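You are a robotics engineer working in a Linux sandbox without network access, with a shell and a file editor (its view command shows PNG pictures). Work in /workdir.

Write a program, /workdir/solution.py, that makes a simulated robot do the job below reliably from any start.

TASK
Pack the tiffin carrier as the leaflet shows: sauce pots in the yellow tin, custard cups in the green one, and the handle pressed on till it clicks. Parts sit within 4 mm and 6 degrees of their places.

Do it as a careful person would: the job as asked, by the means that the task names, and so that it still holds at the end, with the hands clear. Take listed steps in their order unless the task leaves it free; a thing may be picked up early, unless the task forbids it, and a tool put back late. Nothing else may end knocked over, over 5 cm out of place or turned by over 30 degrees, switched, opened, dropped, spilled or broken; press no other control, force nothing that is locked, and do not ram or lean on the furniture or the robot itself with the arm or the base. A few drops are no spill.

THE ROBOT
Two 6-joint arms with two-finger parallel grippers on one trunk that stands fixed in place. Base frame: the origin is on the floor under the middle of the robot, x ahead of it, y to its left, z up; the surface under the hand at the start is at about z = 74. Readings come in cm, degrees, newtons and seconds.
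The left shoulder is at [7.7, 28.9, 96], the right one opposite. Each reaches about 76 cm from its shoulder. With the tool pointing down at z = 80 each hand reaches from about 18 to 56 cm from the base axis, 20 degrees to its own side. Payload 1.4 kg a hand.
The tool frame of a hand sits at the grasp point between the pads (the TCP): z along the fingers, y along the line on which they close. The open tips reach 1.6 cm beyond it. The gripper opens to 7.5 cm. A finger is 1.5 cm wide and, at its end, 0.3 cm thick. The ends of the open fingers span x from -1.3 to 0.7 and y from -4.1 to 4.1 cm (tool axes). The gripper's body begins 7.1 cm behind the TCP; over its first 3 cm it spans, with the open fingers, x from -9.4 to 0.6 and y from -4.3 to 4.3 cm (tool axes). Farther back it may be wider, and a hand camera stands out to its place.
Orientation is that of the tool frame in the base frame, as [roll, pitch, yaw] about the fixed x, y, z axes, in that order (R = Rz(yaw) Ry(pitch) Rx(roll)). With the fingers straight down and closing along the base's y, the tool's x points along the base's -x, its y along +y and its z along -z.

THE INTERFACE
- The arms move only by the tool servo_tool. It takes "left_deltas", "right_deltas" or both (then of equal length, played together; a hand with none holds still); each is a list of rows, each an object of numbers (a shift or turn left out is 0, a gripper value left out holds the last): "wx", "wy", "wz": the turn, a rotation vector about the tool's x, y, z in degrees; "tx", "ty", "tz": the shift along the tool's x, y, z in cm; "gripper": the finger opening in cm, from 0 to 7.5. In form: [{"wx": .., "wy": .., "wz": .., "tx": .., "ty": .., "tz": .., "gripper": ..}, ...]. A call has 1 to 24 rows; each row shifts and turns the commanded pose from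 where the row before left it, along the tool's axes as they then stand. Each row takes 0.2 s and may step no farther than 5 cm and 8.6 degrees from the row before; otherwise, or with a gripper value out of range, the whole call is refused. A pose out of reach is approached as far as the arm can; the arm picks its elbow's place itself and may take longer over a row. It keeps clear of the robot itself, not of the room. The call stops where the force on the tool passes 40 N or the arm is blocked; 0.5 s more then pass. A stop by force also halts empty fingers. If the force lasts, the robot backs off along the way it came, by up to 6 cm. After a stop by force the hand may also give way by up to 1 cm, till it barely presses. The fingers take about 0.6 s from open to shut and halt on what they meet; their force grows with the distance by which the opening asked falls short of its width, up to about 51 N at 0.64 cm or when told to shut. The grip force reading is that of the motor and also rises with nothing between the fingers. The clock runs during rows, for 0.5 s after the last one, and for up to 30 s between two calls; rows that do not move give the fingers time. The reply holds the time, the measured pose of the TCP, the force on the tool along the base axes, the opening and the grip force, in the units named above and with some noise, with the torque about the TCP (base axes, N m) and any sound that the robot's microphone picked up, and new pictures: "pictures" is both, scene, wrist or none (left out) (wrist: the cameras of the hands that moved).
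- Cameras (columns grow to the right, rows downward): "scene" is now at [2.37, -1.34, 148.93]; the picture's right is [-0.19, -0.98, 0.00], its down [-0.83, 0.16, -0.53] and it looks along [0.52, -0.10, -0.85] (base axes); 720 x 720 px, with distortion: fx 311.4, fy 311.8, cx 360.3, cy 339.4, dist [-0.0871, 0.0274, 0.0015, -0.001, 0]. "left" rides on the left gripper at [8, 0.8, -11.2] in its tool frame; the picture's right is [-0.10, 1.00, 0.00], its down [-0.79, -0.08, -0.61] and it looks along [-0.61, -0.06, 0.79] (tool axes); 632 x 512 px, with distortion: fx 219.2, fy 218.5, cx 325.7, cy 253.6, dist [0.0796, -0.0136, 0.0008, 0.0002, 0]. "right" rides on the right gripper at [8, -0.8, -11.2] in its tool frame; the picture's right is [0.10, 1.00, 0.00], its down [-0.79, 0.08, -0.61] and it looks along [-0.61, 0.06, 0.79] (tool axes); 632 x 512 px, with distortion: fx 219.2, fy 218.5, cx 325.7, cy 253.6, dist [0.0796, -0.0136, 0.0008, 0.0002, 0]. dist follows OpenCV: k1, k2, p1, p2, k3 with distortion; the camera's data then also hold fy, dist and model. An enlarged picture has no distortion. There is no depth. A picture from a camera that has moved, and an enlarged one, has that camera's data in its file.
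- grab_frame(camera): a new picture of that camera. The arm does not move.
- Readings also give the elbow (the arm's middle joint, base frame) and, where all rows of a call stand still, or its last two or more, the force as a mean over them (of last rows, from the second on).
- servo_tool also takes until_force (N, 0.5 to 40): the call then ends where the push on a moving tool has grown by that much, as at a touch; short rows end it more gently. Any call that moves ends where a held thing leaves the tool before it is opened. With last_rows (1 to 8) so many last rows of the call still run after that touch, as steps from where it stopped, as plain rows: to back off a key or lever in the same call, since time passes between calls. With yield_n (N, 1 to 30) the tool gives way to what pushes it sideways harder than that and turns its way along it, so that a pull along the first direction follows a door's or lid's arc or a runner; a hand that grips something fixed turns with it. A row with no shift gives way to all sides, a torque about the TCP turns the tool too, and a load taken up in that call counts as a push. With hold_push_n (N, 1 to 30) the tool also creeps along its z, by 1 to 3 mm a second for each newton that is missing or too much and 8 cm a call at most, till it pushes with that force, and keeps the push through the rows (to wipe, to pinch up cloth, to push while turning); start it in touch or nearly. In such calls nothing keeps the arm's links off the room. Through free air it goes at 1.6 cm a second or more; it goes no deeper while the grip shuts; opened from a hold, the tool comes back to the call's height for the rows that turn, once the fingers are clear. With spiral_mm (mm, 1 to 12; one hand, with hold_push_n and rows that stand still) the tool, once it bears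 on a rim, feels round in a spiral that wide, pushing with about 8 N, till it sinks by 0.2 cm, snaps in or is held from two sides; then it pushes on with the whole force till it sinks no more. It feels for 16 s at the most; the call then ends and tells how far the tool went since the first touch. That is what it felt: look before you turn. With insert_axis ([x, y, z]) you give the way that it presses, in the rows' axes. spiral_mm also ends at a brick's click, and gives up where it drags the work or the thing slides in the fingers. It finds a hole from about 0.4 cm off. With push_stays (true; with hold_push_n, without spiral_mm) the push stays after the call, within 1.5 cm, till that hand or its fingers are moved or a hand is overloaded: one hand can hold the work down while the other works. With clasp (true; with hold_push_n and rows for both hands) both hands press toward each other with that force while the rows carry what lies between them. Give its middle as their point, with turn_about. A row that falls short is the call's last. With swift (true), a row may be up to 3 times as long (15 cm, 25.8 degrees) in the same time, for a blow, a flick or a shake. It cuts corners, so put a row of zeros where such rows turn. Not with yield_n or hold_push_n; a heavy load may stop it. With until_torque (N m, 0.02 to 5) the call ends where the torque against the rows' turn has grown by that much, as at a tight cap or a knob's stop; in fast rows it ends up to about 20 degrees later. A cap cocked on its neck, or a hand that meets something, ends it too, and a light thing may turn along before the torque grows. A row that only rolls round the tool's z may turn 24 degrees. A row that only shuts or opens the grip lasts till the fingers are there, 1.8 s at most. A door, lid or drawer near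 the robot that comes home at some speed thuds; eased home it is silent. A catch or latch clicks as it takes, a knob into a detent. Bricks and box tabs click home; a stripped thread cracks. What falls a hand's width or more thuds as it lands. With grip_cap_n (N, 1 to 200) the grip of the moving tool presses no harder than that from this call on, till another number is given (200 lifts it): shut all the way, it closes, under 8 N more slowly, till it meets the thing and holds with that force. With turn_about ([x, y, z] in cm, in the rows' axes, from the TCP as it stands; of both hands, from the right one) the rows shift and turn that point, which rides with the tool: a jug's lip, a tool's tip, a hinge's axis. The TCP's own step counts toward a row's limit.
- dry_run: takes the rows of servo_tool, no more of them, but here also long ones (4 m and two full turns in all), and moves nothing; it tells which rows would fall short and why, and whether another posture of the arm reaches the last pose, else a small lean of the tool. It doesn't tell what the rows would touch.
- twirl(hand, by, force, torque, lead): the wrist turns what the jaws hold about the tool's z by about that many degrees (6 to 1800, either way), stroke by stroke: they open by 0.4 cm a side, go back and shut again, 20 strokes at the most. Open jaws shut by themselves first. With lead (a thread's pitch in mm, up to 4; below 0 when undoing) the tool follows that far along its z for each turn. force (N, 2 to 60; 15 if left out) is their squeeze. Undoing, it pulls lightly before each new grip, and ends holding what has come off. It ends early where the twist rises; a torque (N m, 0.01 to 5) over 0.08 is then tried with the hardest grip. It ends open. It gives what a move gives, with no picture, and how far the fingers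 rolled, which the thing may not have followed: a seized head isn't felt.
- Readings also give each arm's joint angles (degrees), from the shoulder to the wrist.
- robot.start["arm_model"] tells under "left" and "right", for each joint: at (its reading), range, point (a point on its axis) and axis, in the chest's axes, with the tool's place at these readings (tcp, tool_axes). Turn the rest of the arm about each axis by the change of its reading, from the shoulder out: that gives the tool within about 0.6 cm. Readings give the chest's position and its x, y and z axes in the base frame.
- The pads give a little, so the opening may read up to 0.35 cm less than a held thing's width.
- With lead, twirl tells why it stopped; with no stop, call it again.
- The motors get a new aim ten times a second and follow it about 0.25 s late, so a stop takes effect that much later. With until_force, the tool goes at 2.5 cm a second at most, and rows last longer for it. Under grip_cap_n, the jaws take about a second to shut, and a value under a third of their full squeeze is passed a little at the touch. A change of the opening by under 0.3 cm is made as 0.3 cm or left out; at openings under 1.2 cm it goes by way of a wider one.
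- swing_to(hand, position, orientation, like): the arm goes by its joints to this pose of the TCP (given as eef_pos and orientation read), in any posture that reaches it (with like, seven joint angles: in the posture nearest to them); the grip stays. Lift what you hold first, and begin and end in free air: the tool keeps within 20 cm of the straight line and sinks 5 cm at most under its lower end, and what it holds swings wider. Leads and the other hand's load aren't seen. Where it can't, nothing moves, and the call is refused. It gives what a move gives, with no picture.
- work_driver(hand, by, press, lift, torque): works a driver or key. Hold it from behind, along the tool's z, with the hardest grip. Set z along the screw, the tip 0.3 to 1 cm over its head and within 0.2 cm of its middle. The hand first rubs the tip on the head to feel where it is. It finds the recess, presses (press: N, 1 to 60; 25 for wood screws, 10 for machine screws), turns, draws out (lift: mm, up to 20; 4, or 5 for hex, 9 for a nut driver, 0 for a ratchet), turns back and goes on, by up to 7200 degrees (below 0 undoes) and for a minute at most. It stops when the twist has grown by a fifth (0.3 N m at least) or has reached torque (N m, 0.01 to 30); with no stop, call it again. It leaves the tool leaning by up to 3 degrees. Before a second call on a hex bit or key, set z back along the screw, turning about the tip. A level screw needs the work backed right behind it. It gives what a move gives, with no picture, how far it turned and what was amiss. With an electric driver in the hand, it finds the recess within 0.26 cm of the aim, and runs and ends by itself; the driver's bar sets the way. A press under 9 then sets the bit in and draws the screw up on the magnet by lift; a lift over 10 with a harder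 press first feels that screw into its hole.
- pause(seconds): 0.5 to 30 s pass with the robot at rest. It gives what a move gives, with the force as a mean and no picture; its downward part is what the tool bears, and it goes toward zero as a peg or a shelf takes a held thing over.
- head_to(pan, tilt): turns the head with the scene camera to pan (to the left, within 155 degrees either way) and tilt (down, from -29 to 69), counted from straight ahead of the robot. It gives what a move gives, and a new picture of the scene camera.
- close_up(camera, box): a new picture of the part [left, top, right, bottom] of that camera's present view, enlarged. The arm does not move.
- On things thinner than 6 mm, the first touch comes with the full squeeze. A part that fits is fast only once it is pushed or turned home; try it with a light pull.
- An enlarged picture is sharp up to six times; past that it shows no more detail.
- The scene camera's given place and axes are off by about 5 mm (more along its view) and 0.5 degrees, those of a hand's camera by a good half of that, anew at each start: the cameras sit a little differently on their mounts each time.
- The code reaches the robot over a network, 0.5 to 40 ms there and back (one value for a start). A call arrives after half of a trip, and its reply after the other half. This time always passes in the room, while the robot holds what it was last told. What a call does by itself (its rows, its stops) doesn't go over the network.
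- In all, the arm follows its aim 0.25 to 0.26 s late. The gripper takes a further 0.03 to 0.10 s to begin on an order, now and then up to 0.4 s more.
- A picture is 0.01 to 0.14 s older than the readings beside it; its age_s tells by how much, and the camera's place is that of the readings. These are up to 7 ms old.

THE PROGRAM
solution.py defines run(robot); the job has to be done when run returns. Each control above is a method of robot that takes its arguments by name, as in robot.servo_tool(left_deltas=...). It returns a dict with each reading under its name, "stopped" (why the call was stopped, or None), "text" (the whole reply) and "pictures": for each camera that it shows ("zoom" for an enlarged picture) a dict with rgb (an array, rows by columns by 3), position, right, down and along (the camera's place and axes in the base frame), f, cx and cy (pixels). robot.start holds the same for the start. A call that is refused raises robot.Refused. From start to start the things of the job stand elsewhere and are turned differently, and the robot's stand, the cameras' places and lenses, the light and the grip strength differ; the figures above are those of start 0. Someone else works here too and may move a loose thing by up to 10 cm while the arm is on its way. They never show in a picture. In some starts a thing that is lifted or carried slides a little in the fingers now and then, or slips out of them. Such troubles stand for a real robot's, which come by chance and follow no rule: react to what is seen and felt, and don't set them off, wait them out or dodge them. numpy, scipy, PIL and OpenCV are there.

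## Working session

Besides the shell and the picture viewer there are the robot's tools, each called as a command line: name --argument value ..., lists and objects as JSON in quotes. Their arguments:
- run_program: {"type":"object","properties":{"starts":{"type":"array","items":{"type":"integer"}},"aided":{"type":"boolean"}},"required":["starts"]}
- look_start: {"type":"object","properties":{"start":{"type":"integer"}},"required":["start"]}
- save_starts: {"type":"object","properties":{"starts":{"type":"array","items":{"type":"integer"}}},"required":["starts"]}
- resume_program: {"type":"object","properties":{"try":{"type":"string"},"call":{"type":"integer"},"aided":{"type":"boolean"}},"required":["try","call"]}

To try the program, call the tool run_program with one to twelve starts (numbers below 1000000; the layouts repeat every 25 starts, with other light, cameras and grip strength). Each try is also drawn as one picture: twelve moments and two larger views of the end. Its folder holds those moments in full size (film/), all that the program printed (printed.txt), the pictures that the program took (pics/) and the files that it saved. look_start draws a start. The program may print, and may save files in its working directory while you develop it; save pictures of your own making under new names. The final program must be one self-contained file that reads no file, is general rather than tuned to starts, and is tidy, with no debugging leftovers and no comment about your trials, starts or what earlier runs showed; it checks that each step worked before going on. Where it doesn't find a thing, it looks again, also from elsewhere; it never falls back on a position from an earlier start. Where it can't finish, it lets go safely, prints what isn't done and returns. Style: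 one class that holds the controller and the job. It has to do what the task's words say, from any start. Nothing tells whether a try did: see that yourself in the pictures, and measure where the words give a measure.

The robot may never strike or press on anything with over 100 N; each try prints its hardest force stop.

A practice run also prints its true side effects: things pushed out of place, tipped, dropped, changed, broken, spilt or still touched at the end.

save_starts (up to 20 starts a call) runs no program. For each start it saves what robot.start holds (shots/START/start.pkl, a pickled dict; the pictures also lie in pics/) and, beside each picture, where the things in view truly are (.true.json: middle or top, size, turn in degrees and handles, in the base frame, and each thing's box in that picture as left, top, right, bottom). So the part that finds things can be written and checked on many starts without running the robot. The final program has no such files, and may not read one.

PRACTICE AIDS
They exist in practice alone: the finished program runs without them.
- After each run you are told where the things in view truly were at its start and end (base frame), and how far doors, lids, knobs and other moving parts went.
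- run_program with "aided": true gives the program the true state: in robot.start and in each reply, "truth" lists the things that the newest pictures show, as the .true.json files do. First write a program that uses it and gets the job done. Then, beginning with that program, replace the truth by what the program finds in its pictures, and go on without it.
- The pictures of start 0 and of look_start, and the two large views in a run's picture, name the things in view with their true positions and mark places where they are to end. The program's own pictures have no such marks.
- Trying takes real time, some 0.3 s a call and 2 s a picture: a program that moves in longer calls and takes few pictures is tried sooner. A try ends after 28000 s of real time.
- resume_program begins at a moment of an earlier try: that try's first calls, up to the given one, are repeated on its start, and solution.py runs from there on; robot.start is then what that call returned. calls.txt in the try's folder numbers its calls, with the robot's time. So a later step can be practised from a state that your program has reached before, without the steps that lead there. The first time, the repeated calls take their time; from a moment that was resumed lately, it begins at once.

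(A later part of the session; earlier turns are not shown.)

```bash
cd /workdir && ls && ls runs && cat build.sh && wc -l src/*.py && cat src/1_geometry.py src/2_shapes.py
```

```text
__pycache__
build.sh
dev
mont.py
pics
runs
shots
solution.py
src
start0
tiffin.py
001_start0
003_start0
004_start0
005_start0
006_start0
007_start0
007_start3
007_start5
008_start0
008_start2
009_start2
010_start5
011_start1
011_start10
011_start2
011_start3
011_start4
011_start7
012_start4
#!/bin/sh
cd /workdir; cat src/[0-9]*.py > tiffin.py
  119 src/1_geometry.py
  184 src/2_shapes.py
  184 src/3_matching.py
  228 src/4_motion.py
  289 src/5_seeing.py
  132 src/6_planning.py
  147 src/7_job.py
 1283 total
"""Packs the tiffin carrier in the leaflet's order and presses its handle on.

Lengths are in cm and angles in degrees. A pose is a 4 x 4 matrix. A part's own frame lies in the middle
of its underside, with z up and x along the line of the rods. The world is what the scene camera sees;
the hands' errors against it are estimated from the pictures as the job goes on.
"""
import itertools
import math

import cv2
import numpy as np
from numpy.linalg import inv, norm
from scipy.spatial import ConvexHull
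from scipy.spatial.transform import Rotation

X, Y, Z = np.eye(3)

SIDE = {"left": 1, "right": -1}
UPPER_ARM, FOREARM, ELBOW_BEND, WRIST = 26.4, 25.224, 13.79, 7.4
TCP_FROM_WRIST = np.array([4.4, 0.0, 16.64])
JOINT_MIN = np.array([-100.0, -80.0, 26.0, -88.0, 15.0, -118.0])
JOINT_MAX = np.array([100.0, 110.0, 165.0, 88.0, 165.0, 118.0])
PARKED = np.array([-45.0, -14.0, 94.0, 82.0, 90.0, 0.0])

ROD_X, ROD_TOP, FRAME_FLOOR = 6.8, 17.7, 0.5
TIN_PITCH, TIN_FLOOR, TIN_RIM, LUG_BOTTOM = 4.5, 0.8, 5.0, 3.2
SLOT_X = 2.65
GRIP_Z, GRIP_RADIUS, HANDLE_RESTS = 4.8, 1.0, 16.9
REGRASP_COST = 2.0
STEPS = ("blue tin", "yellow tin", "first pot", "second pot", "green tin", "first cup", "second cup", "lid", "handle")
HOLDER = {"pot": "yellow tin", "cup": "green tin"}
TINS = ("blue tin", "yellow tin", "green tin")
KIND = {"frame": "frame", "blue tin": "rice tin", "yellow tin": "tin", "first pot": "pot", "second pot": "pot",
        "green tin": "tin", "first cup": "cup", "second cup": "cup", "lid": "lid", "handle": "handle",
        "peg board": "board"}


# ---------------------------------------------------------------- poses and the arms' geometry

def unit(v):
    return v / norm(v, axis=-1, keepdims=True)


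def pose(rotation, position=(0, 0, 0)):
    m = np.eye(4)
    m[:3, :3], m[:3, 3] = rotation, position
    return m


def shift(v):
    return pose(np.eye(3), v)


def turn(axis, degrees):
    return pose(cv2.Rodrigues(axis * math.radians(degrees))[0])


def apply(m, points):
    return points @ m[:3, :3].T + m[:3, 3]


def change(a, b, point=np.zeros(3)):
    """Shift of a body's point and turn of the body, in world axes, from pose a to pose b."""
    spin = Rotation.from_matrix(b[:3, :3] @ a[:3, :3].T).as_rotvec(degrees=True)
    return np.r_[apply(b, point) - apply(a, point), spin]


def changed(a, step, point=np.zeros(3)):
    """The pose that lies this change away from a."""
    pivot = apply(a, point)
    return shift(pivot + step[:3]) @ turn(step[3:], 1) @ shift(-pivot) @ a


def yaw(m):
    return math.degrees(math.atan2(m[1, 0], m[0, 0]))


def lean(m):
    return math.degrees(math.acos(min(1.0, max(-1.0, m[2, 2]))))


def shoulder(hand):
    return np.array([6.0, 30.0 * SIDE[hand], 96.0])


def forward(hand, q):
    """The tool's pose at the joint angles q."""
    side = SIDE[hand]
    angles = np.radians([q[1], q[1] + q[2] - ELBOW_BEND, q[1] + q[2] + q[3]])
    links = np.array([UPPER_ARM, FOREARM, WRIST])
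    wrist = [2 + links @ np.sin(angles), 0, links @ np.cos(angles)]
    return (shift(shoulder(hand)) @ turn(Z, -side * q[0]) @ shift(wrist) @ turn(Y, q[1] + q[2] + q[3])
            @ turn(X, side * (90 - q[4])) @ turn(Z, -side * q[5]) @ shift(TCP_FROM_WRIST))


def backward(hand, tool):
    """The elbow-up joint angles for a tool pose, regardless of their limits; None where it is out of reach."""
    side = SIDE[hand]
    x, y, z = apply(tool, -TCP_FROM_WRIST) - shoulder(hand)
    azimuth = math.degrees(math.atan2(y, x))
    r = turn(Z, -azimuth) @ tool
    pitch = math.atan2(r[0, 2], r[2, 2]) % (2 * math.pi)
    out, up = math.hypot(x, y) - 2 - WRIST * math.sin(pitch), z - WRIST * math.cos(pitch)
    cosine = (out ** 2 + up ** 2 - UPPER_ARM ** 2 - FOREARM ** 2) / (2 * UPPER_ARM * FOREARM)
    if abs(cosine) > 1:
        return None
    elbow = math.acos(cosine)
    upper = math.atan2(out, up) - math.atan2(FOREARM * math.sin(elbow), UPPER_ARM + FOREARM * cosine)
    upper, elbow, pitch, swing, roll = np.degrees(
        [upper, elbow, pitch, math.asin(np.clip(-r[1, 2], -1, 1)), math.atan2(r[1, 0], r[1, 1])])
    elbow += ELBOW_BEND
    return np.array([-side * azimuth, upper, elbow, pitch - upper - elbow, 90 - side * swing, -side * roll])


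def dead_band(q):
    """How far a joint's aim has to be turned back before friction lets the joint follow."""
    return np.array([0.7, 1.6 + 0.9 * math.sin(math.radians(q[1])), 2.0, 1.85, 1.3, 1.0])


# ---------------------------------------------------------------- models of the parts and of the hand
# An edge sample is a row of: point (3), tangent (3), radius of the rod whose outline it is, contrast
# (-1: brighter inside, 1: darker inside, 0: either) and where it shows (1: near side, -1: far side, 0: both).

def ring(radius, z, count, x=0.0, contrast=0, side=0):
    angles = (np.arange(count) + 0.5) * 2 * np.pi / count
    out = np.c_[np.cos(angles), np.sin(angles), np.zeros(count)]
    return np.c_[radius * out + [x, 0, z], np.cross(Z, out), np.tile([0, contrast, side], (count, 1))]


def line(a, b, count, contrast=0, radius=0.0):
    a, b = np.array(a, float), np.array(b, float)
    share = (np.arange(count)[:, None] + 0.5) / count
    return np.c_[a + share * (b - a), np.tile(np.r_[unit(b - a), radius, contrast, 0], (count, 1))]


def polyline(corners, counts, contrast=0):
    return np.vstack([line(a, b, count, contrast) for a, b, count in zip(corners, corners[1:], counts)])


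def flanks(a, b, radius, count, contrast=0):
    return np.vstack([line(a, b, count, contrast, radius), line(b, a, count, contrast, radius)])


def hoops(radius, heights, x=0.0, count=None):
    return np.vstack([ring(radius, z, count or int(14 * radius) + 4, x)[:, :3] for z in heights])


def lattice(xs, ys, zs):
    return np.array(list(itertools.product(xs, ys, zs)), float)


def solid(points):
    """The planes that bound the points' convex hull."""
    return np.unique(np.round(ConvexHull(points).equations, 4), axis=0)


def drum(radius, bottom, top, x=0.0):
    return hoops(radius, (bottom, top), x, 24 if radius > 3 else 12)


def shape(edges, pieces, cloud, symmetry=180, bowl=False):
    """Edges to match, convex pieces that hide things (the first is open on top in a bowl), a cloud to keep clear of."""
    cloud = np.vstack(cloud)
    centre = (cloud.min(0) + cloud.max(0)) / 2
    return {"edges": np.vstack(edges), "pieces": pieces, "solids": [solid(piece) for piece in pieces], "bowl": bowl,
            "cloud": cloud, "centre": centre, "size": norm(cloud - centre, axis=1).max(),
            "turns": range(0, 360, symmetry)}


def tin_shape(divided):
    edges = [ring(5.23, 4.72, 70, contrast=-1, side=-1), ring(5.3, 5.02, 70, contrast=-1, side=1),
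             ring(5.53, 4.87, 50, side=1), ring(5.5, 4.98, 50, side=-1), ring(5.5, 0.52, 40, side=1),
             flanks([0, 0, 0.8], [0, 0, 4.4], 5.5, 8)]
    pieces, cloud = [drum(5.35, 0.5, 4.87)], [hoops(5.5, (0.5, 2, 3.5, 5)), hoops(5.2, (2, 3.5, 5))]
    for s in (-1, 1):
        edges += [ring(1.1, 4.22, 24, s * ROD_X), ring(0.43, 4.22, 16, s * ROD_X, contrast=1),
                  ring(1.1, 3.24, 12, s * ROD_X, side=1)]
        pieces.append(drum(1.1, 3.24, 4.22, s * ROD_X))
        cloud.append(hoops(1.1, (3.2, 4.2), s * ROD_X))
        if divided:
            edges.append(line([0.14 * s, -4.9 * s, 3.2], [0.14 * s, 4.9 * s, 3.2], 20, contrast=-1))
            cloud.append(lattice([0.14 * s], np.linspace(-5, 5, 21), (2, 3.2)))
    return shape(edges, pieces, cloud, bowl=True)


def frame_shape():
    edges, pieces = [ring(5.4, 0.55, 70, contrast=-1)], [drum(5.38, 0, 0.55)]
    cloud = [hoops(radius, [0.5]) for radius in (1.5, 3.5, 5.4)]
    for s in (-1, 1):
        tab = np.array([[5.6, -1.07, 0.42], [7.87, -1.07, 0.42], [7.87, 1.07, 0.42], [5.6, 1.07, 0.42]]) * [s, s, 1]
        edges += [polyline(tab, (6, 6, 6), contrast=-1), ring(0.2, 17.45, 8, s * ROD_X, side=-1),
                  flanks([s * ROD_X, 0, 1], [s * ROD_X, 0, 17.2], 0.28, 30)]
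        pieces += [drum(0.25, 0, 17.4, s * ROD_X), np.vstack([tab * [1, 1, 0], tab * [1, 1, 0.95]])]
        cloud += [tab * [1, 1, 0], hoops(0.3, np.linspace(0.5, ROD_TOP, 36), s * ROD_X, 4)]
    return shape(edges, pieces, cloud)


def pot_shape():
    edges = [ring(2.0, 2.9, 40, side=1), ring(2.1, 2.85, 40, side=-1), ring(1.81, 0.05, 40, side=1),
             ring(2.1, 2.1, 30, side=1), flanks([0, 0, 2.2], [0, 0, 2.75], 2.1, 4),
             flanks([0, 0, 0.2], [0, 0, 2], 1.87, 6)]
    return shape(edges, [drum(2.05, 2.2, 2.8), drum(1.75, 0, 2.2)], [hoops(2.1, (0, 1.5, 2.9)), hoops(1, [2.9])], 15)


def cup_shape():
    edges = [ring(2.11, 2.7, 50), ring(1.77, 0.4, 30, side=1), ring(2.07, 2.42, 36, contrast=-1, side=1),
             ring(2.07, 2.03, 36, contrast=1, side=1), flanks([0, 0, 1.2], [0, 0, 2.6], 2.05, 6)]
    return shape(edges, [drum(1.95, 1, 2.65), drum(1.5, 0, 1)], [hoops(2.1, (0, 1.5, 2.7)), hoops(1, [2.7])], 15)


def lid_shape():
    edges = [ring(5.5, 0.87, 90, contrast=-1), ring(1.07, 2.97, 24, contrast=1, side=-1),
             ring(1.0, 1.36, 24, contrast=1, side=1), flanks([0, 0, 1.5], [0, 0, 2.9], 1.04, 6)]
    cloud = [hoops(5.5, (0, 0.9)), hoops(3.5, [1.0]), hoops(1.05, (1.5, 3.2))]
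    return shape(edges, [drum(0.9, 1, 3.1), drum(5.4, 0, 0.8)], cloud, 15)


def handle_shape():
    length, width, under, over = 7.7, 0.72, 1.39, 1.67
    along = shift(Z * GRIP_Z) @ turn(Y, 90)
    edges = [flanks([-3.75, 0, GRIP_Z], [3.75, 0, GRIP_Z], GRIP_RADIUS, 14)]
    pieces = [lattice((-length, length), (-width, width), (under, over)),
              apply(along, drum(GRIP_RADIUS - 0.03, -4.05, 4.05))]
    cloud = [lattice(np.linspace(-length, length, 31), (-width, width), (under, over)),
             apply(along, hoops(GRIP_RADIUS, np.linspace(-4, 4, 13), count=12))]
    for s in (-1, 1):
        edges += [line([-length, s * width, z], [length, s * width, z], 14) for z in (under, over)]
        edges += [line([s * length, -width, z], [s * length, width, z], 3) for z in (under, over)]
        end = ring(0.79, s * 4.05, 10)
        end[:, :3], end[:, 3:6] = apply(along, end[:, :3]), end[:, 3:6] @ along[:3, :3].T
        wire = np.array([[5.72, 0, 1.8], [5.72, 0, 3.65], [5.57, 0, 4.23], [5.15, 0, 4.65], [4.57, 0, GRIP_Z],
                         [4.1, 0, GRIP_Z]]) * [s, 1, 1]
        edges += [flanks(a, b, 0.2, count, contrast=-1) for a, b, count in zip(wire, wire[1:], (8, 2, 2, 2, 2))]
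        edges += [end, ring(0.64, -0.03, 20, s * ROD_X), flanks([s * ROD_X, 0, 0.1], [s * ROD_X, 0, 1.3], 0.64, 5)]
        pieces.append(drum(0.62, 0, under, s * ROD_X))
        cloud += [hoops(0.65, (0, 0.7), s * ROD_X), wire, lattice([5.72 * s], [0], (2.4, 3))]
    return shape(edges, pieces, cloud)


def board_shape():
    top = np.array([[8.5, -2.5, 1], [8.5, 2.5, 1], [-8.5, 2.5, 1], [-8.5, -2.5, 1], [8.5, -2.5, 1]])
    edges = [polyline(top, (10, 30, 10, 30))]
    edges += [flanks([s * ROD_X, 0, 1.1], [s * ROD_X, 0, 2.2], 0.25, 4) for s in (-1, 1)]
    cloud = [lattice(np.linspace(-8.5, 8.5, 35), np.linspace(-2.5, 2.5, 11), [1]), top * [1, 1, 0]]
    cloud += [hoops(0.25, (1.6, 2.3), s * ROD_X) for s in (-1, 1)]
    return shape(edges, [lattice((-8.5, 8.5), (-2.5, 2.5), (0, 0.95))], cloud)


def finger_outline(opening):
    """The edges of both fingers as the hand's camera sees them, in the tool's frame."""
    corners = np.array([[-4.47, 0.19, -2.86], [-1.63, 0, 0.29], [-0.44, 0, 1.6], [0.53, 0.03, 1.6], [0.6, 0.27, 1.6],
                        [0.62, 0.74, -1.15], [0.62, 1.79, -3.63]]) + Y * opening / 2
    edges = [polyline(corners * [1, s, 1], (14, 7, 4, 3, 10, 14)) for s in (-1, 1)]
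    return shape(edges, [], [corners, corners * [1, -1, 1]])


def hand_pieces(hand, opening):
    """Corners of the convex pieces of a hand: the fingers' sections, body, wrist, camera stalk and camera."""
    sections = [(1.6, -0.44, 0.3), (-1.15, -2.9, 0.75), (-4, -6.3, 2.0), (-5, -9, 2.3), (-7.1, -9.4, 2.3)]
    layers = [lattice((back, 0.6), (opening / 2, opening / 2 + thick), [z]) for z, back, thick in sections]
    pieces = [np.vstack(pair) * [1, s, 1] for s in (-1, 1) for pair in zip(layers, layers[1:])]
    y = 0.8 * SIDE[hand]
    return pieces + [lattice((-9.4, 0.6), (-4.3, 4.3), (-10.5, -7.1)), hoops(4.2, (-28, -10.5), -4.4, 10),
                     lattice((-1, 7), (y - 0.7, y + 0.7), (-13, -11.3)),
                     lattice((6.4, 10), (y - 1.6, y + 1.6), (-13.3, -9.7))]


def pinch(x, y, lowest, heading, tilt):
    """A tool pose with its pads over (x, y), its tips down to lowest and its fingers leaning towards heading."""
    tool = turn(Z, heading) @ turn(Y, 180 - tilt)
    pad = apply(tool, np.array([-0.15, 0, 0.8]))
    tip = apply(tool, np.array([[-0.44, 0, 1.6], [0.6, 0, 1.6]]))[:, 2].min()
    return shift([x - pad[0], y - pad[1], lowest - tip]) @ tool


def grasps(kind):
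    """The ways to hold a kind of part: tool pose in the part's frame, width, opening around it, force, cost."""
    def grasp(tool, width, play, force, cost):
        return {"tool": tool, "width": width, "opening": width + 2 * play, "force": force, "cost": cost}

    def wall(lowest, cost):
        return [grasp(turn(Z, -s * 8) @ pinch(0, s * 5.35, lowest, 0, tilt), 0.3, 0.9, 200, cost + abs(tilt) / 25)
                for s in (-1, 1) for tilt in (0, 10, 20, 30, 40)]

    tilts = (-8, 0, 8, 16, 25, 35, 45, 52)
    if kind == "rice tin":
        return wall(3.7, 0)
    if kind == "tin":
        return wall(2.6, 2) + [grasp(pinch(0, 0, 1.5, 90, tilt), 0.3, 1.0, 200, abs(tilt - 15) / 25)
                               for tilt in (0, 8, 16, 25, 35, 45)]
    if kind in ("pot", "cup"):
        lowest, force = (1.45, 15) if kind == "pot" else (1.25, 10)
        return [grasp(pinch(0, 0, lowest, 0, tilt), 4.2, 0.7, force, abs(tilt) / 25) for tilt in tilts]
    if kind == "lid":
        return [grasp(pinch(0, 0, 1.6, 0, tilt), 2.1, 1.0, 40, abs(tilt - 10) / 25) for tilt in tilts]
    if kind == "frame":
        return [grasp(pinch(ROD_X, 0, 12.5, heading, tilt), 0.6, 1.2, 200, abs(tilt - 16) / 25)
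                for heading in (-90, 90) for tilt in (8, 16, 25, 35)]
    return [grasp(shift(Z * GRIP_Z) @ turn(X, roll) @ pinch(0, 0, -0.6, 0, tilt), 2.0, 0.6, 200,
                  abs(roll) / 60 + abs(tilt) / 25)
            for roll in (0, -30, 30, -60, 60, -70, 70, -80, 80, -90, 90) for tilt in (0, 15, 30, 45)]
```

```bash
cd /workdir && cat src/3_matching.py src/4_motion.py
```

```text
# ---------------------------------------------------------------- matching models with pictures

def picture_pose(picture):
    return pose(np.c_[picture["right"], picture["down"], picture["along"]], picture["position"])


def pixels(picture, points):
    """Where points, given in the camera's frame, show in the picture."""
    depth = np.maximum(points[..., 2], 0.1)
    x, y = points[..., 0] / depth, points[..., 1] / depth
    if picture.get("dist") is not None:
        k1, k2, p1, p2, k3 = picture["dist"]
        r2 = x * x + y * y
        gain = 1 + r2 * (k1 + r2 * (k2 + r2 * k3))
        x, y = x * gain + 2 * p1 * x * y + p2 * (r2 + 2 * x * x), y * gain + p1 * (r2 + 2 * y * y) + 2 * p2 * x * y
    return np.stack([picture["f"] * x + picture["cx"], picture.get("fy", picture["f"]) * y + picture["cy"]], -1)


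def sample(image, uv):
    uv = uv.astype(np.float32)
    return cv2.remap(image, uv[..., 0], uv[..., 1], cv2.INTER_LINEAR, borderMode=cv2.BORDER_REPLICATE)


def view_of(picture, camera):
    """An undistorted picture, smoothed for finding edges, with its camera's pose in the world."""
    image = cv2.GaussianBlur(picture["rgb"].astype(np.float32), (0, 0), 0.9)
    return {"image": image, "camera": camera, "f": picture["f"], "cx": picture["cx"], "cy": picture["cy"]}


def stitch(pictures):
    """One picture made of close-ups that were taken from the same camera pose."""
    f = pictures[0]["f"]
    lows = np.array([-np.array([p["cx"], p["cy"]]) * f / p["f"] for p in pictures])
    highs = lows + [(np.array(p["rgb"].shape[1::-1]) - 1) * f / p["f"] for p in pictures]
    size = (highs.max(0) - lows.min(0)).astype(int)
    rgb = None
    for picture, low in zip(pictures, lows - lows.min(0)):
        warp = np.c_[np.eye(2) * f / picture["f"], low]
        border = cv2.BORDER_REPLICATE if rgb is None else cv2.BORDER_TRANSPARENT
        rgb = cv2.warpAffine(picture["rgb"], warp, tuple(size), dst=rgb, borderMode=border)
    return {"rgb": rgb, "f": f, "cx": -lows[:, 0].min(), "cy": -lows[:, 1].min()}


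def hidden(points, eye, model):
    """Which points a model hides from the eye; both are given in the model's frame."""
    out = np.zeros(len(points), bool)
    way, far = unit(eye - points), norm(eye - points, axis=1)
    for index, planes in enumerate(model["solids"]):
        rate = way @ planes[:, :3].T
        crossing = -(points @ planes[:, :3].T + planes[:, 3] + 0.03) / np.where(abs(rate) < 1e-9, 1e-9, rate)
        leave = np.where(rate >= 0, crossing, np.inf)
        enter = np.maximum(np.where(rate < 0, crossing, -np.inf).max(1), 0)
        hit = np.minimum(leave.min(1), far) - enter > 0.05
        if model["bowl"] and index == 0:
            hit &= (enter > 0) | (planes[leave.argmin(1), 2] < 0.99)
        out |= hit
    return out


def in_sight(view, points, blockers):
    """Which world points lie inside the picture and behind none of the blockers, pairs of model and pose."""
    seen = apply(inv(view["camera"]), points)
    uv = pixels(view, seen)
    ok = (seen[:, 2] > 1) & (uv > 3).all(1) & (uv < np.array(view["image"].shape[1::-1]) - 4).all(1)
    eye = view["camera"][:3, 3]
    rays = unit(points - eye)
    for model, place in blockers:
        near = ok & (norm(np.cross(rays, apply(place, model["centre"]) - eye), axis=1) < model["size"] + 0.5)
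        if near.any():
            back = inv(place)
            ok[near] = ~hidden(apply(back, points[near]), apply(back, eye), model)
    return ok


def outline(view, model, place, blockers=()):
    """The model's edge samples that show in the view: world points, pixels, normals in the picture, contrasts."""
    edges = model["edges"]
    tangents, radii = edges[:, 3:6], edges[:, 6:7]
    to_eye = apply(inv(place), view["camera"][:3, 3]) - edges[:, :3]
    across = to_eye - tangents * (to_eye * tangents).sum(1, keepdims=True)
    share = np.clip(radii / norm(across, axis=1, keepdims=True), 0, 1)
    across = unit(across)
    points = apply(place, edges[:, :3] + radii * (share * across + np.sqrt(1 - share ** 2) * np.cross(tangents, across)))
    ok = edges[:, 8] * (np.cross(tangents, Z) * to_eye).sum(1) >= 0
    ok[ok] = in_sight(view, points[ok], [(model, place), *blockers])
    points, to_camera = points[ok], inv(view["camera"])
    uv = pixels(view, apply(to_camera, points))
    ahead = pixels(view, apply(to_camera, points + 0.01 * tangents[ok] @ place[:3, :3].T))
    return points, uv, unit(ahead - uv + 1e-9)[:, ::-1] * [-1, 1], edges[ok, 7]


def edge_strength(gradient, contrast):
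    return np.where(contrast != 0, np.maximum(contrast * gradient.mean(-1), 0), np.sqrt((gradient ** 2).mean(-1)))


def nearest_edges(view, uv, normals, contrasts, reach):
    """For each sample, the offset along its normal to the likeliest edge within reach pixels, and a weight."""
    offsets = np.arange(-reach - 2, reach + 3)
    rays = uv[:, None] + offsets[:, None] * normals[:, None]
    sideways = normals[:, None, ::-1] * [1.5, -1.5]
    profile = sum(sample(view["image"], rays + s * sideways) for s in (-1, 0, 1)) / 3
    strength = edge_strength((profile[:, 2:] - profile[:, :-2]) / 2, contrasts[:, None])
    before, peak, after = strength[:, :-2], strength[:, 1:-1], strength[:, 2:]
    weight = np.where((peak >= before) & (peak > after) & (peak > 2), peak / (peak + 8), 0)
    best = np.arange(len(uv)), (weight * np.exp(-(offsets[2:-2] / reach) ** 2)).argmax(1)
    fraction = 0.5 * (before - after)[best] / np.minimum((before - 2 * peak + after)[best], -1e-6)
    return offsets[2:-2][best[1]] + np.clip(fraction, -0.5, 0.5), weight[best]


def slide(view, model, place, radius, blockers=()):
    """Slides the model across the view, by up to radius, to where its outline meets the most edges."""
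    _, uv, normals, contrasts = outline(view, model, place, blockers)
    ray = apply(inv(view["camera"]) @ place, model["centre"])
    reach = radius * view["f"] / ray[2]
    step = max(2, round(reach / 22))
    steps = np.arange(-round(reach / step), round(reach / step) + 1) * step
    if step not in view:
        view[step] = np.gradient(cv2.GaussianBlur(view["image"], (0, 0), 0.6 * step), axis=(0, 1))
    down, right = view[step]
    score = np.zeros((len(steps), len(steps)))
    for (u, v), normal, contrast in zip(np.round(uv).astype(int), normals, contrasts):
        window = np.ix_(np.clip(v + steps, 0, down.shape[0] - 1), np.clip(u + steps, 0, down.shape[1] - 1))
        strength = edge_strength(normal[0] * right[window] + normal[1] * down[window], contrast)
        score += strength / (strength + 10 / step)
    row, column = np.unravel_index(score.argmax(), score.shape)
    moved = np.array([steps[column], steps[row], 0]) * ray[2] / view["f"]
    return shift(view["camera"][:3, :3] @ moved) @ place


def fit(view, model, guess, spread, blockers=(), reaches=(10, 7, 5, 3, 3), start=None):
    """Fits the model's edges to the view, near a guess whose six errors have the given spread.

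    Returns the pose, the share of edge samples that were met and the information that the view holds on the pose.
    """
    place = guess if start is None else start
    prior = np.diag(1 / np.array(spread, float) ** 2)
    for reach in reaches:
        points, uv, normals, contrasts = outline(view, model, place, blockers)
        if len(points) < 20:
            return guess, 0.0, np.zeros((6, 6))
        offsets, weights = nearest_edges(view, uv, normals, contrasts, reach)
        seen = apply(inv(view["camera"]), points)
        slope = np.c_[normals, -(normals * seen[:, :2]).sum(1) / seen[:, 2]] * view["f"] / seen[:, 2:]
        slope = slope @ view["camera"][:3, :3].T
        jacobian = np.c_[slope, np.radians(np.cross(points - apply(place, model["centre"]), slope))]
        pull, step = prior @ change(place, guess, model["centre"]), np.zeros(6)
        for scale in (reach / 2, reach / 4, reach / 5):
            trust = weights / (1 + ((offsets - jacobian @ step) / scale) ** 2) ** 2 / (reach / 3) ** 2
            information = jacobian.T @ (trust[:, None] * jacobian)
            step = np.linalg.solve(information + prior, jacobian.T @ (trust * offsets) + pull)
        place = changed(place, step, model["centre"])
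    return place, np.mean((abs(offsets - jacobian @ step) < 1.2) & (weights > 0.2)), information


def agreement(view, model, place, blockers=()):
    """How well the model's edges lie on edges of the view, from 0 to 1, without any fitting."""
    _, uv, normals, contrasts = outline(view, model, place, blockers)
    if len(uv) < 20:
        return 0.0
    offsets, weights = nearest_edges(view, uv, normals, contrasts, 4)
    return np.mean(weights * np.exp(-(offsets / 3) ** 2))


def peaks(score, apart, count):
    """Rows and columns of the highest maxima of a score that lie apart from each other."""
    score = score.copy()
    for _ in range(count):
        row, column = np.unravel_index(score.argmax(), score.shape)
        yield row, column
        cv2.circle(score, (int(column), int(row)), int(apart), float(score.min()), -1)


def circle_score(image, radius):
    """For each pixel, how much of a circle of this radius around it lies on edges."""
    down, across = np.gradient(cv2.GaussianBlur(image, (0, 0), 1.0), axis=(0, 1))
    score = np.zeros(image.shape[:2], np.float32)
    for angle in np.linspace(0, np.pi, 18, endpoint=False):
        c, s = math.cos(angle), math.sin(angle)
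        strength = np.sqrt(((c * down + s * across) ** 2).mean(-1))
        for sign in (-1, 1):
            score += np.roll(strength / (strength + 6), (round(sign * radius * c), round(sign * radius * s)), (0, 1))
    return score


def body_of(pieces):
    """A hand, with what it holds, as convex pieces for measuring gaps and for hiding things."""
    solids = [solid(piece) for piece in pieces]
    corners = np.vstack(pieces)
    centre = (corners.min(0) + corners.max(0)) / 2
    return {"solids": solids, "bowl": False, "planes": np.vstack(solids), "corners": corners, "centre": centre,
            "firsts": np.cumsum([0] + [len(planes) for planes in solids[:-1]]),
            "size": norm(corners - centre, axis=1).max(), "low": corners.min(0) - 3, "high": corners.max(0) + 3}


def gap(body, tool, cloud):
    """The gap between a body at a tool pose and a cloud of points, up to 3."""
    points = (cloud - tool[:3, 3]) @ tool[:3, :3]
    points = points[((points > body["low"]) & (points < body["high"])).all(1)]
    if not len(points):
        return 3.0
    heights = body["planes"][:, :3] @ points.T + body["planes"][:, 3:]
    return min(3.0, np.maximum.reduceat(heights, body["firsts"]).min())


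class TiffinPacker:
    """The arms' controller and the job. A step that goes wrong raises RuntimeError and is then tried anew."""

    def __init__(self, robot):
        self.robot = robot
        self.reply = robot.start
        self.lenses = dict(robot.start["pictures"])
        self.shapes = {"frame": frame_shape(), "rice tin": tin_shape(False), "tin": tin_shape(True),
                       "pot": pot_shape(), "cup": cup_shape(), "lid": lid_shape(), "handle": handle_shape(),
                       "board": board_shape()}
        self.bodies = {}
        self.arms = {}
        for hand in SIDE:
            read = self.read_joints(hand)
            self.arms[hand] = {
                "aim": read, "way": np.ones(6), "opening": 7.5,
                "mount": inv(forward(hand, read)) @ picture_pose(self.lenses[hand]),
                "error": np.zeros(9), "covariance": np.diag([2.0] * 3 + [3.0] * 3 + [0.7] * 3) ** 2, "seen at": None}
        self.levelling = np.eye(4)
        self.table = 74.0
        self.table_edge = np.array([30.0, -62.0])
        self.backdrop = np.zeros((0, 3))
        self.places = {}
        self.packed = {}
        self.held = None

    # ------------------------------------------------------------ moving the arms

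    def read_joints(self, hand):
        rotation = Rotation.from_euler("xyz", self.reply[hand + "_orientation"], degrees=True).as_matrix()
        q = backward(hand, pose(rotation, self.reply[hand + "_eef_pos"]))
        return np.delete(self.reply[hand + "_joint angles"], 2) if q is None else q

    def tool(self, hand, q=None):
        """Where the tool truly is at these joint readings, or at the present ones."""
        error = self.arms[hand]["error"]
        return shift(error[6:]) @ forward(hand, (self.read_joints(hand) if q is None else q) + error[:6])

    def joints(self, hand, tool):
        """The joint readings that put the tool truly at a pose; None where the arm cannot."""
        error = self.arms[hand]["error"]
        q = backward(hand, shift(-error[6:]) @ tool)
        if q is None:
            return None
        q -= error[:6]
        return q if ((q > JOINT_MIN) & (q < JOINT_MAX)).all() else None

    def servo(self, hand, rows, **options):
        for first in range(0, len(rows), 24):
            self.reply = self.robot.servo_tool(**{hand + "_deltas": rows[first:first + 24]}, **options)
            if self.reply["stopped"]:
                self.arms[hand]["aim"] = self.read_joints(hand)
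                raise RuntimeError(f"the {hand} arm was stopped: {self.reply['stopped']}")

    def rows_to(self, hand, aim):
        """Rows that take the arm's aim to these joint angles."""
        arm, rows = self.arms[hand], []
        before, after = forward(hand, arm["aim"]), forward(hand, aim)
        step = change(before, after)
        count = max(1, math.ceil(norm(step[:3]) / 4.5), math.ceil(norm(step[3:]) / 8))
        for share in np.arange(1, count + 1) / count:
            after = forward(hand, arm["aim"] + share * (aim - arm["aim"]))
            step = change(np.eye(4), inv(before) @ after)
            rows.append(dict(zip(("tx", "ty", "tz", "wx", "wy", "wz"), step.tolist())))
            before = after
        arm["aim"] = aim
        return rows

    def follow(self, hand, path):
        """Takes the joint readings along a path, leading each joint by what its friction holds back."""
        arm, rows = self.arms[hand], []
        reached = self.read_joints(hand)
        lead = np.clip(arm["aim"] - reached, -8, 8)
        for target in path:
            turning = (target - reached) * arm["way"] < -0.1
            arm["way"] = np.where(turning, -arm["way"], arm["way"])
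            lead = lead + turning * arm["way"] * dead_band(target)
            reached = np.where((target - reached) * arm["way"] > 0, target, reached)
            rows += self.rows_to(hand, np.clip(reached + lead, JOINT_MIN - [5, 5, 10, 0, 5, 0], JOINT_MAX))
        self.servo(hand, rows + [{}])

    def line(self, hand, start, end, step=1.0):
        """The joint path along a straight line between two tool poses; None where it leaves the arm's reach."""
        whole = change(start, end)
        count = max(1, math.ceil(max(norm(whole[:3]), norm(whole[3:]) / 3) / step))
        path = [self.joints(hand, changed(start, whole * k / count)) for k in range(1, count + 1)]
        return None if any(q is None for q in path) else path

    def go_straight(self, hand, end, step=1.0):
        path = self.line(hand, self.tool(hand), end, step)
        if path is None:
            raise RuntimeError(f"the {hand} arm cannot reach its aim")
        self.follow(hand, path)

    def settle(self, hand, end, tolerance, tries=4):
        """Corrects the tool's pose until it is within the tolerance; a turn counts as it moves a point 5 away."""
        for _ in range(tries):
            rest = change(self.tool(hand), end)
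            if math.hypot(norm(rest[:3]), 5 * math.radians(norm(rest[3:]))) < tolerance:
                break
            self.go_straight(hand, end, 1.5)

    def set_opening(self, hand, opening):
        self.arms[hand]["opening"] = opening
        if abs(self.reply[hand + "_opening"] - opening) > 0.15:
            self.servo(hand, [{"gripper": opening}] * 2, grip_cap_n=200)

    # ------------------------------------------------------------ finding a clear way

    def model(self, name):
        return self.shapes[KIND[name]]

    def where(self, name):
        return self.places["frame"] @ self.packed[name] if name in self.packed else self.places[name]

    def standing(self, *but):
        """Name and pose of every known thing that is not in a hand."""
        return [(name, self.where(name)) for name in KIND
                if (name in self.places or name in self.packed) and name not in but
                and not (self.held and name == self.held["name"])]

    def cloud(self, *but):
        return np.vstack([self.backdrop] + [apply(place, self.model(name)["cloud"])
                                            for name, place in self.standing(*but)])

    def body(self, hand, opening):
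        key = hand, round(opening, 1)
        if key not in self.bodies:
            self.bodies[key] = body_of(hand_pieces(*key))
        return self.bodies[key]

    def room_gaps(self, body, tool):
        """A body's gaps to the table and to the wall beside the table."""
        low = apply(tool, body["corners"]).min(0)
        return low[2] - self.table, low[1] - (self.table_edge[1] - 3)

    def sweep(self, hand, start, end):
        """A joint path between two tool poses that keeps a held part upright."""
        a, b = self.joints(hand, start), self.joints(hand, end)
        count = math.ceil(max(norm(start[:3, 3] - end[:3, 3]) / 2, abs(b - a).max() / 5, 1))
        path = []
        for share in (1 - np.cos(np.arange(1, count + 1) * np.pi / count)) / 2:
            q = a + share * (b - a)
            if self.held and self.held["name"] != "handle":
                tool = self.tool(hand, q)
                up = unit((1 - share) * start[2, :3] + share * end[2, :3])
                q = self.joints(hand, changed(tool, np.r_[0, 0, 0, np.degrees(np.cross(tool[:3, :3] @ up, Z))]))
                if q is None:
                    return None
            path.append(q)
        return path

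    def raised(self, hand, tool, height):
        """The tool pose raised by a height, and drawn in towards the shoulder where the reach demands it."""
        inward = unit((shoulder(hand) - tool[:3, 3]) * [1, 1, 0])
        for back in (0, 3, 6, 10, 15) if height else (0,):
            via = shift(height * Z + back * inward) @ tool
            if self.joints(hand, shift(-inward * (height > 0)) @ via) is not None:
                return via
        return None

    def travel(self, hand, end, margin=2.5):
        """Takes the tool to a pose by the way that best keeps the margin: up, across and down."""
        start, cloud = self.tool(hand), self.cloud()
        pieces = hand_pieces(hand, self.arms[hand]["opening"])
        if self.held:
            pieces += [apply(self.held["hold"], piece) for piece in self.model(self.held["name"])["pieces"]]
        body = body_of(pieces)

        def room(tool):
            return min(gap(body, tool, cloud), *self.room_gaps(body, tool))

        tightest = min(room(start), room(end), 1.0) - 0.5

        def leg(path):
            if path is None:
                return math.inf, path
            tools = [self.tool(hand, q) for q in path]
            gaps = np.array([room(tool) for tool in tools])
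            if gaps.min() < tightest:
                return math.inf, path
            return 10 * (np.maximum(margin - gaps, 0) ** 3).sum(), path

        ups, downs = [], []
        for height in (0, 4, 8, 13, 19):
            via = self.raised(hand, start, height)
            if via is not None:
                ups.append((height, via, *leg(self.line(hand, start, via, 1.5))))
            via = self.raised(hand, end, height)
            if via is not None:
                downs.append((height, via, *leg(self.line(hand, via, end, 1.5))))
        least, best = math.inf, None
        for (rise, top, up_cost, up), (fall, over, down_cost, down) in itertools.product(ups, downs):
            cost = rise + fall + up_cost + down_cost
            if cost < least:
                across_cost, across = leg(self.sweep(hand, top, over))
                if cost + across_cost < least:
                    least, best = cost + across_cost, up + across + down
        if best is None:
            raise RuntimeError(f"the {hand} arm has no clear way")
        self.follow(hand, best)

    def park(self, hand, swing=0.0):
        """Takes an empty hand out of the scene camera's sight."""
        q = PARKED + [swing, 0, 0, 0, 0, 0]
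        if abs(self.read_joints(hand) - q).max() > 5:
            self.travel(hand, self.tool(hand, q))
```

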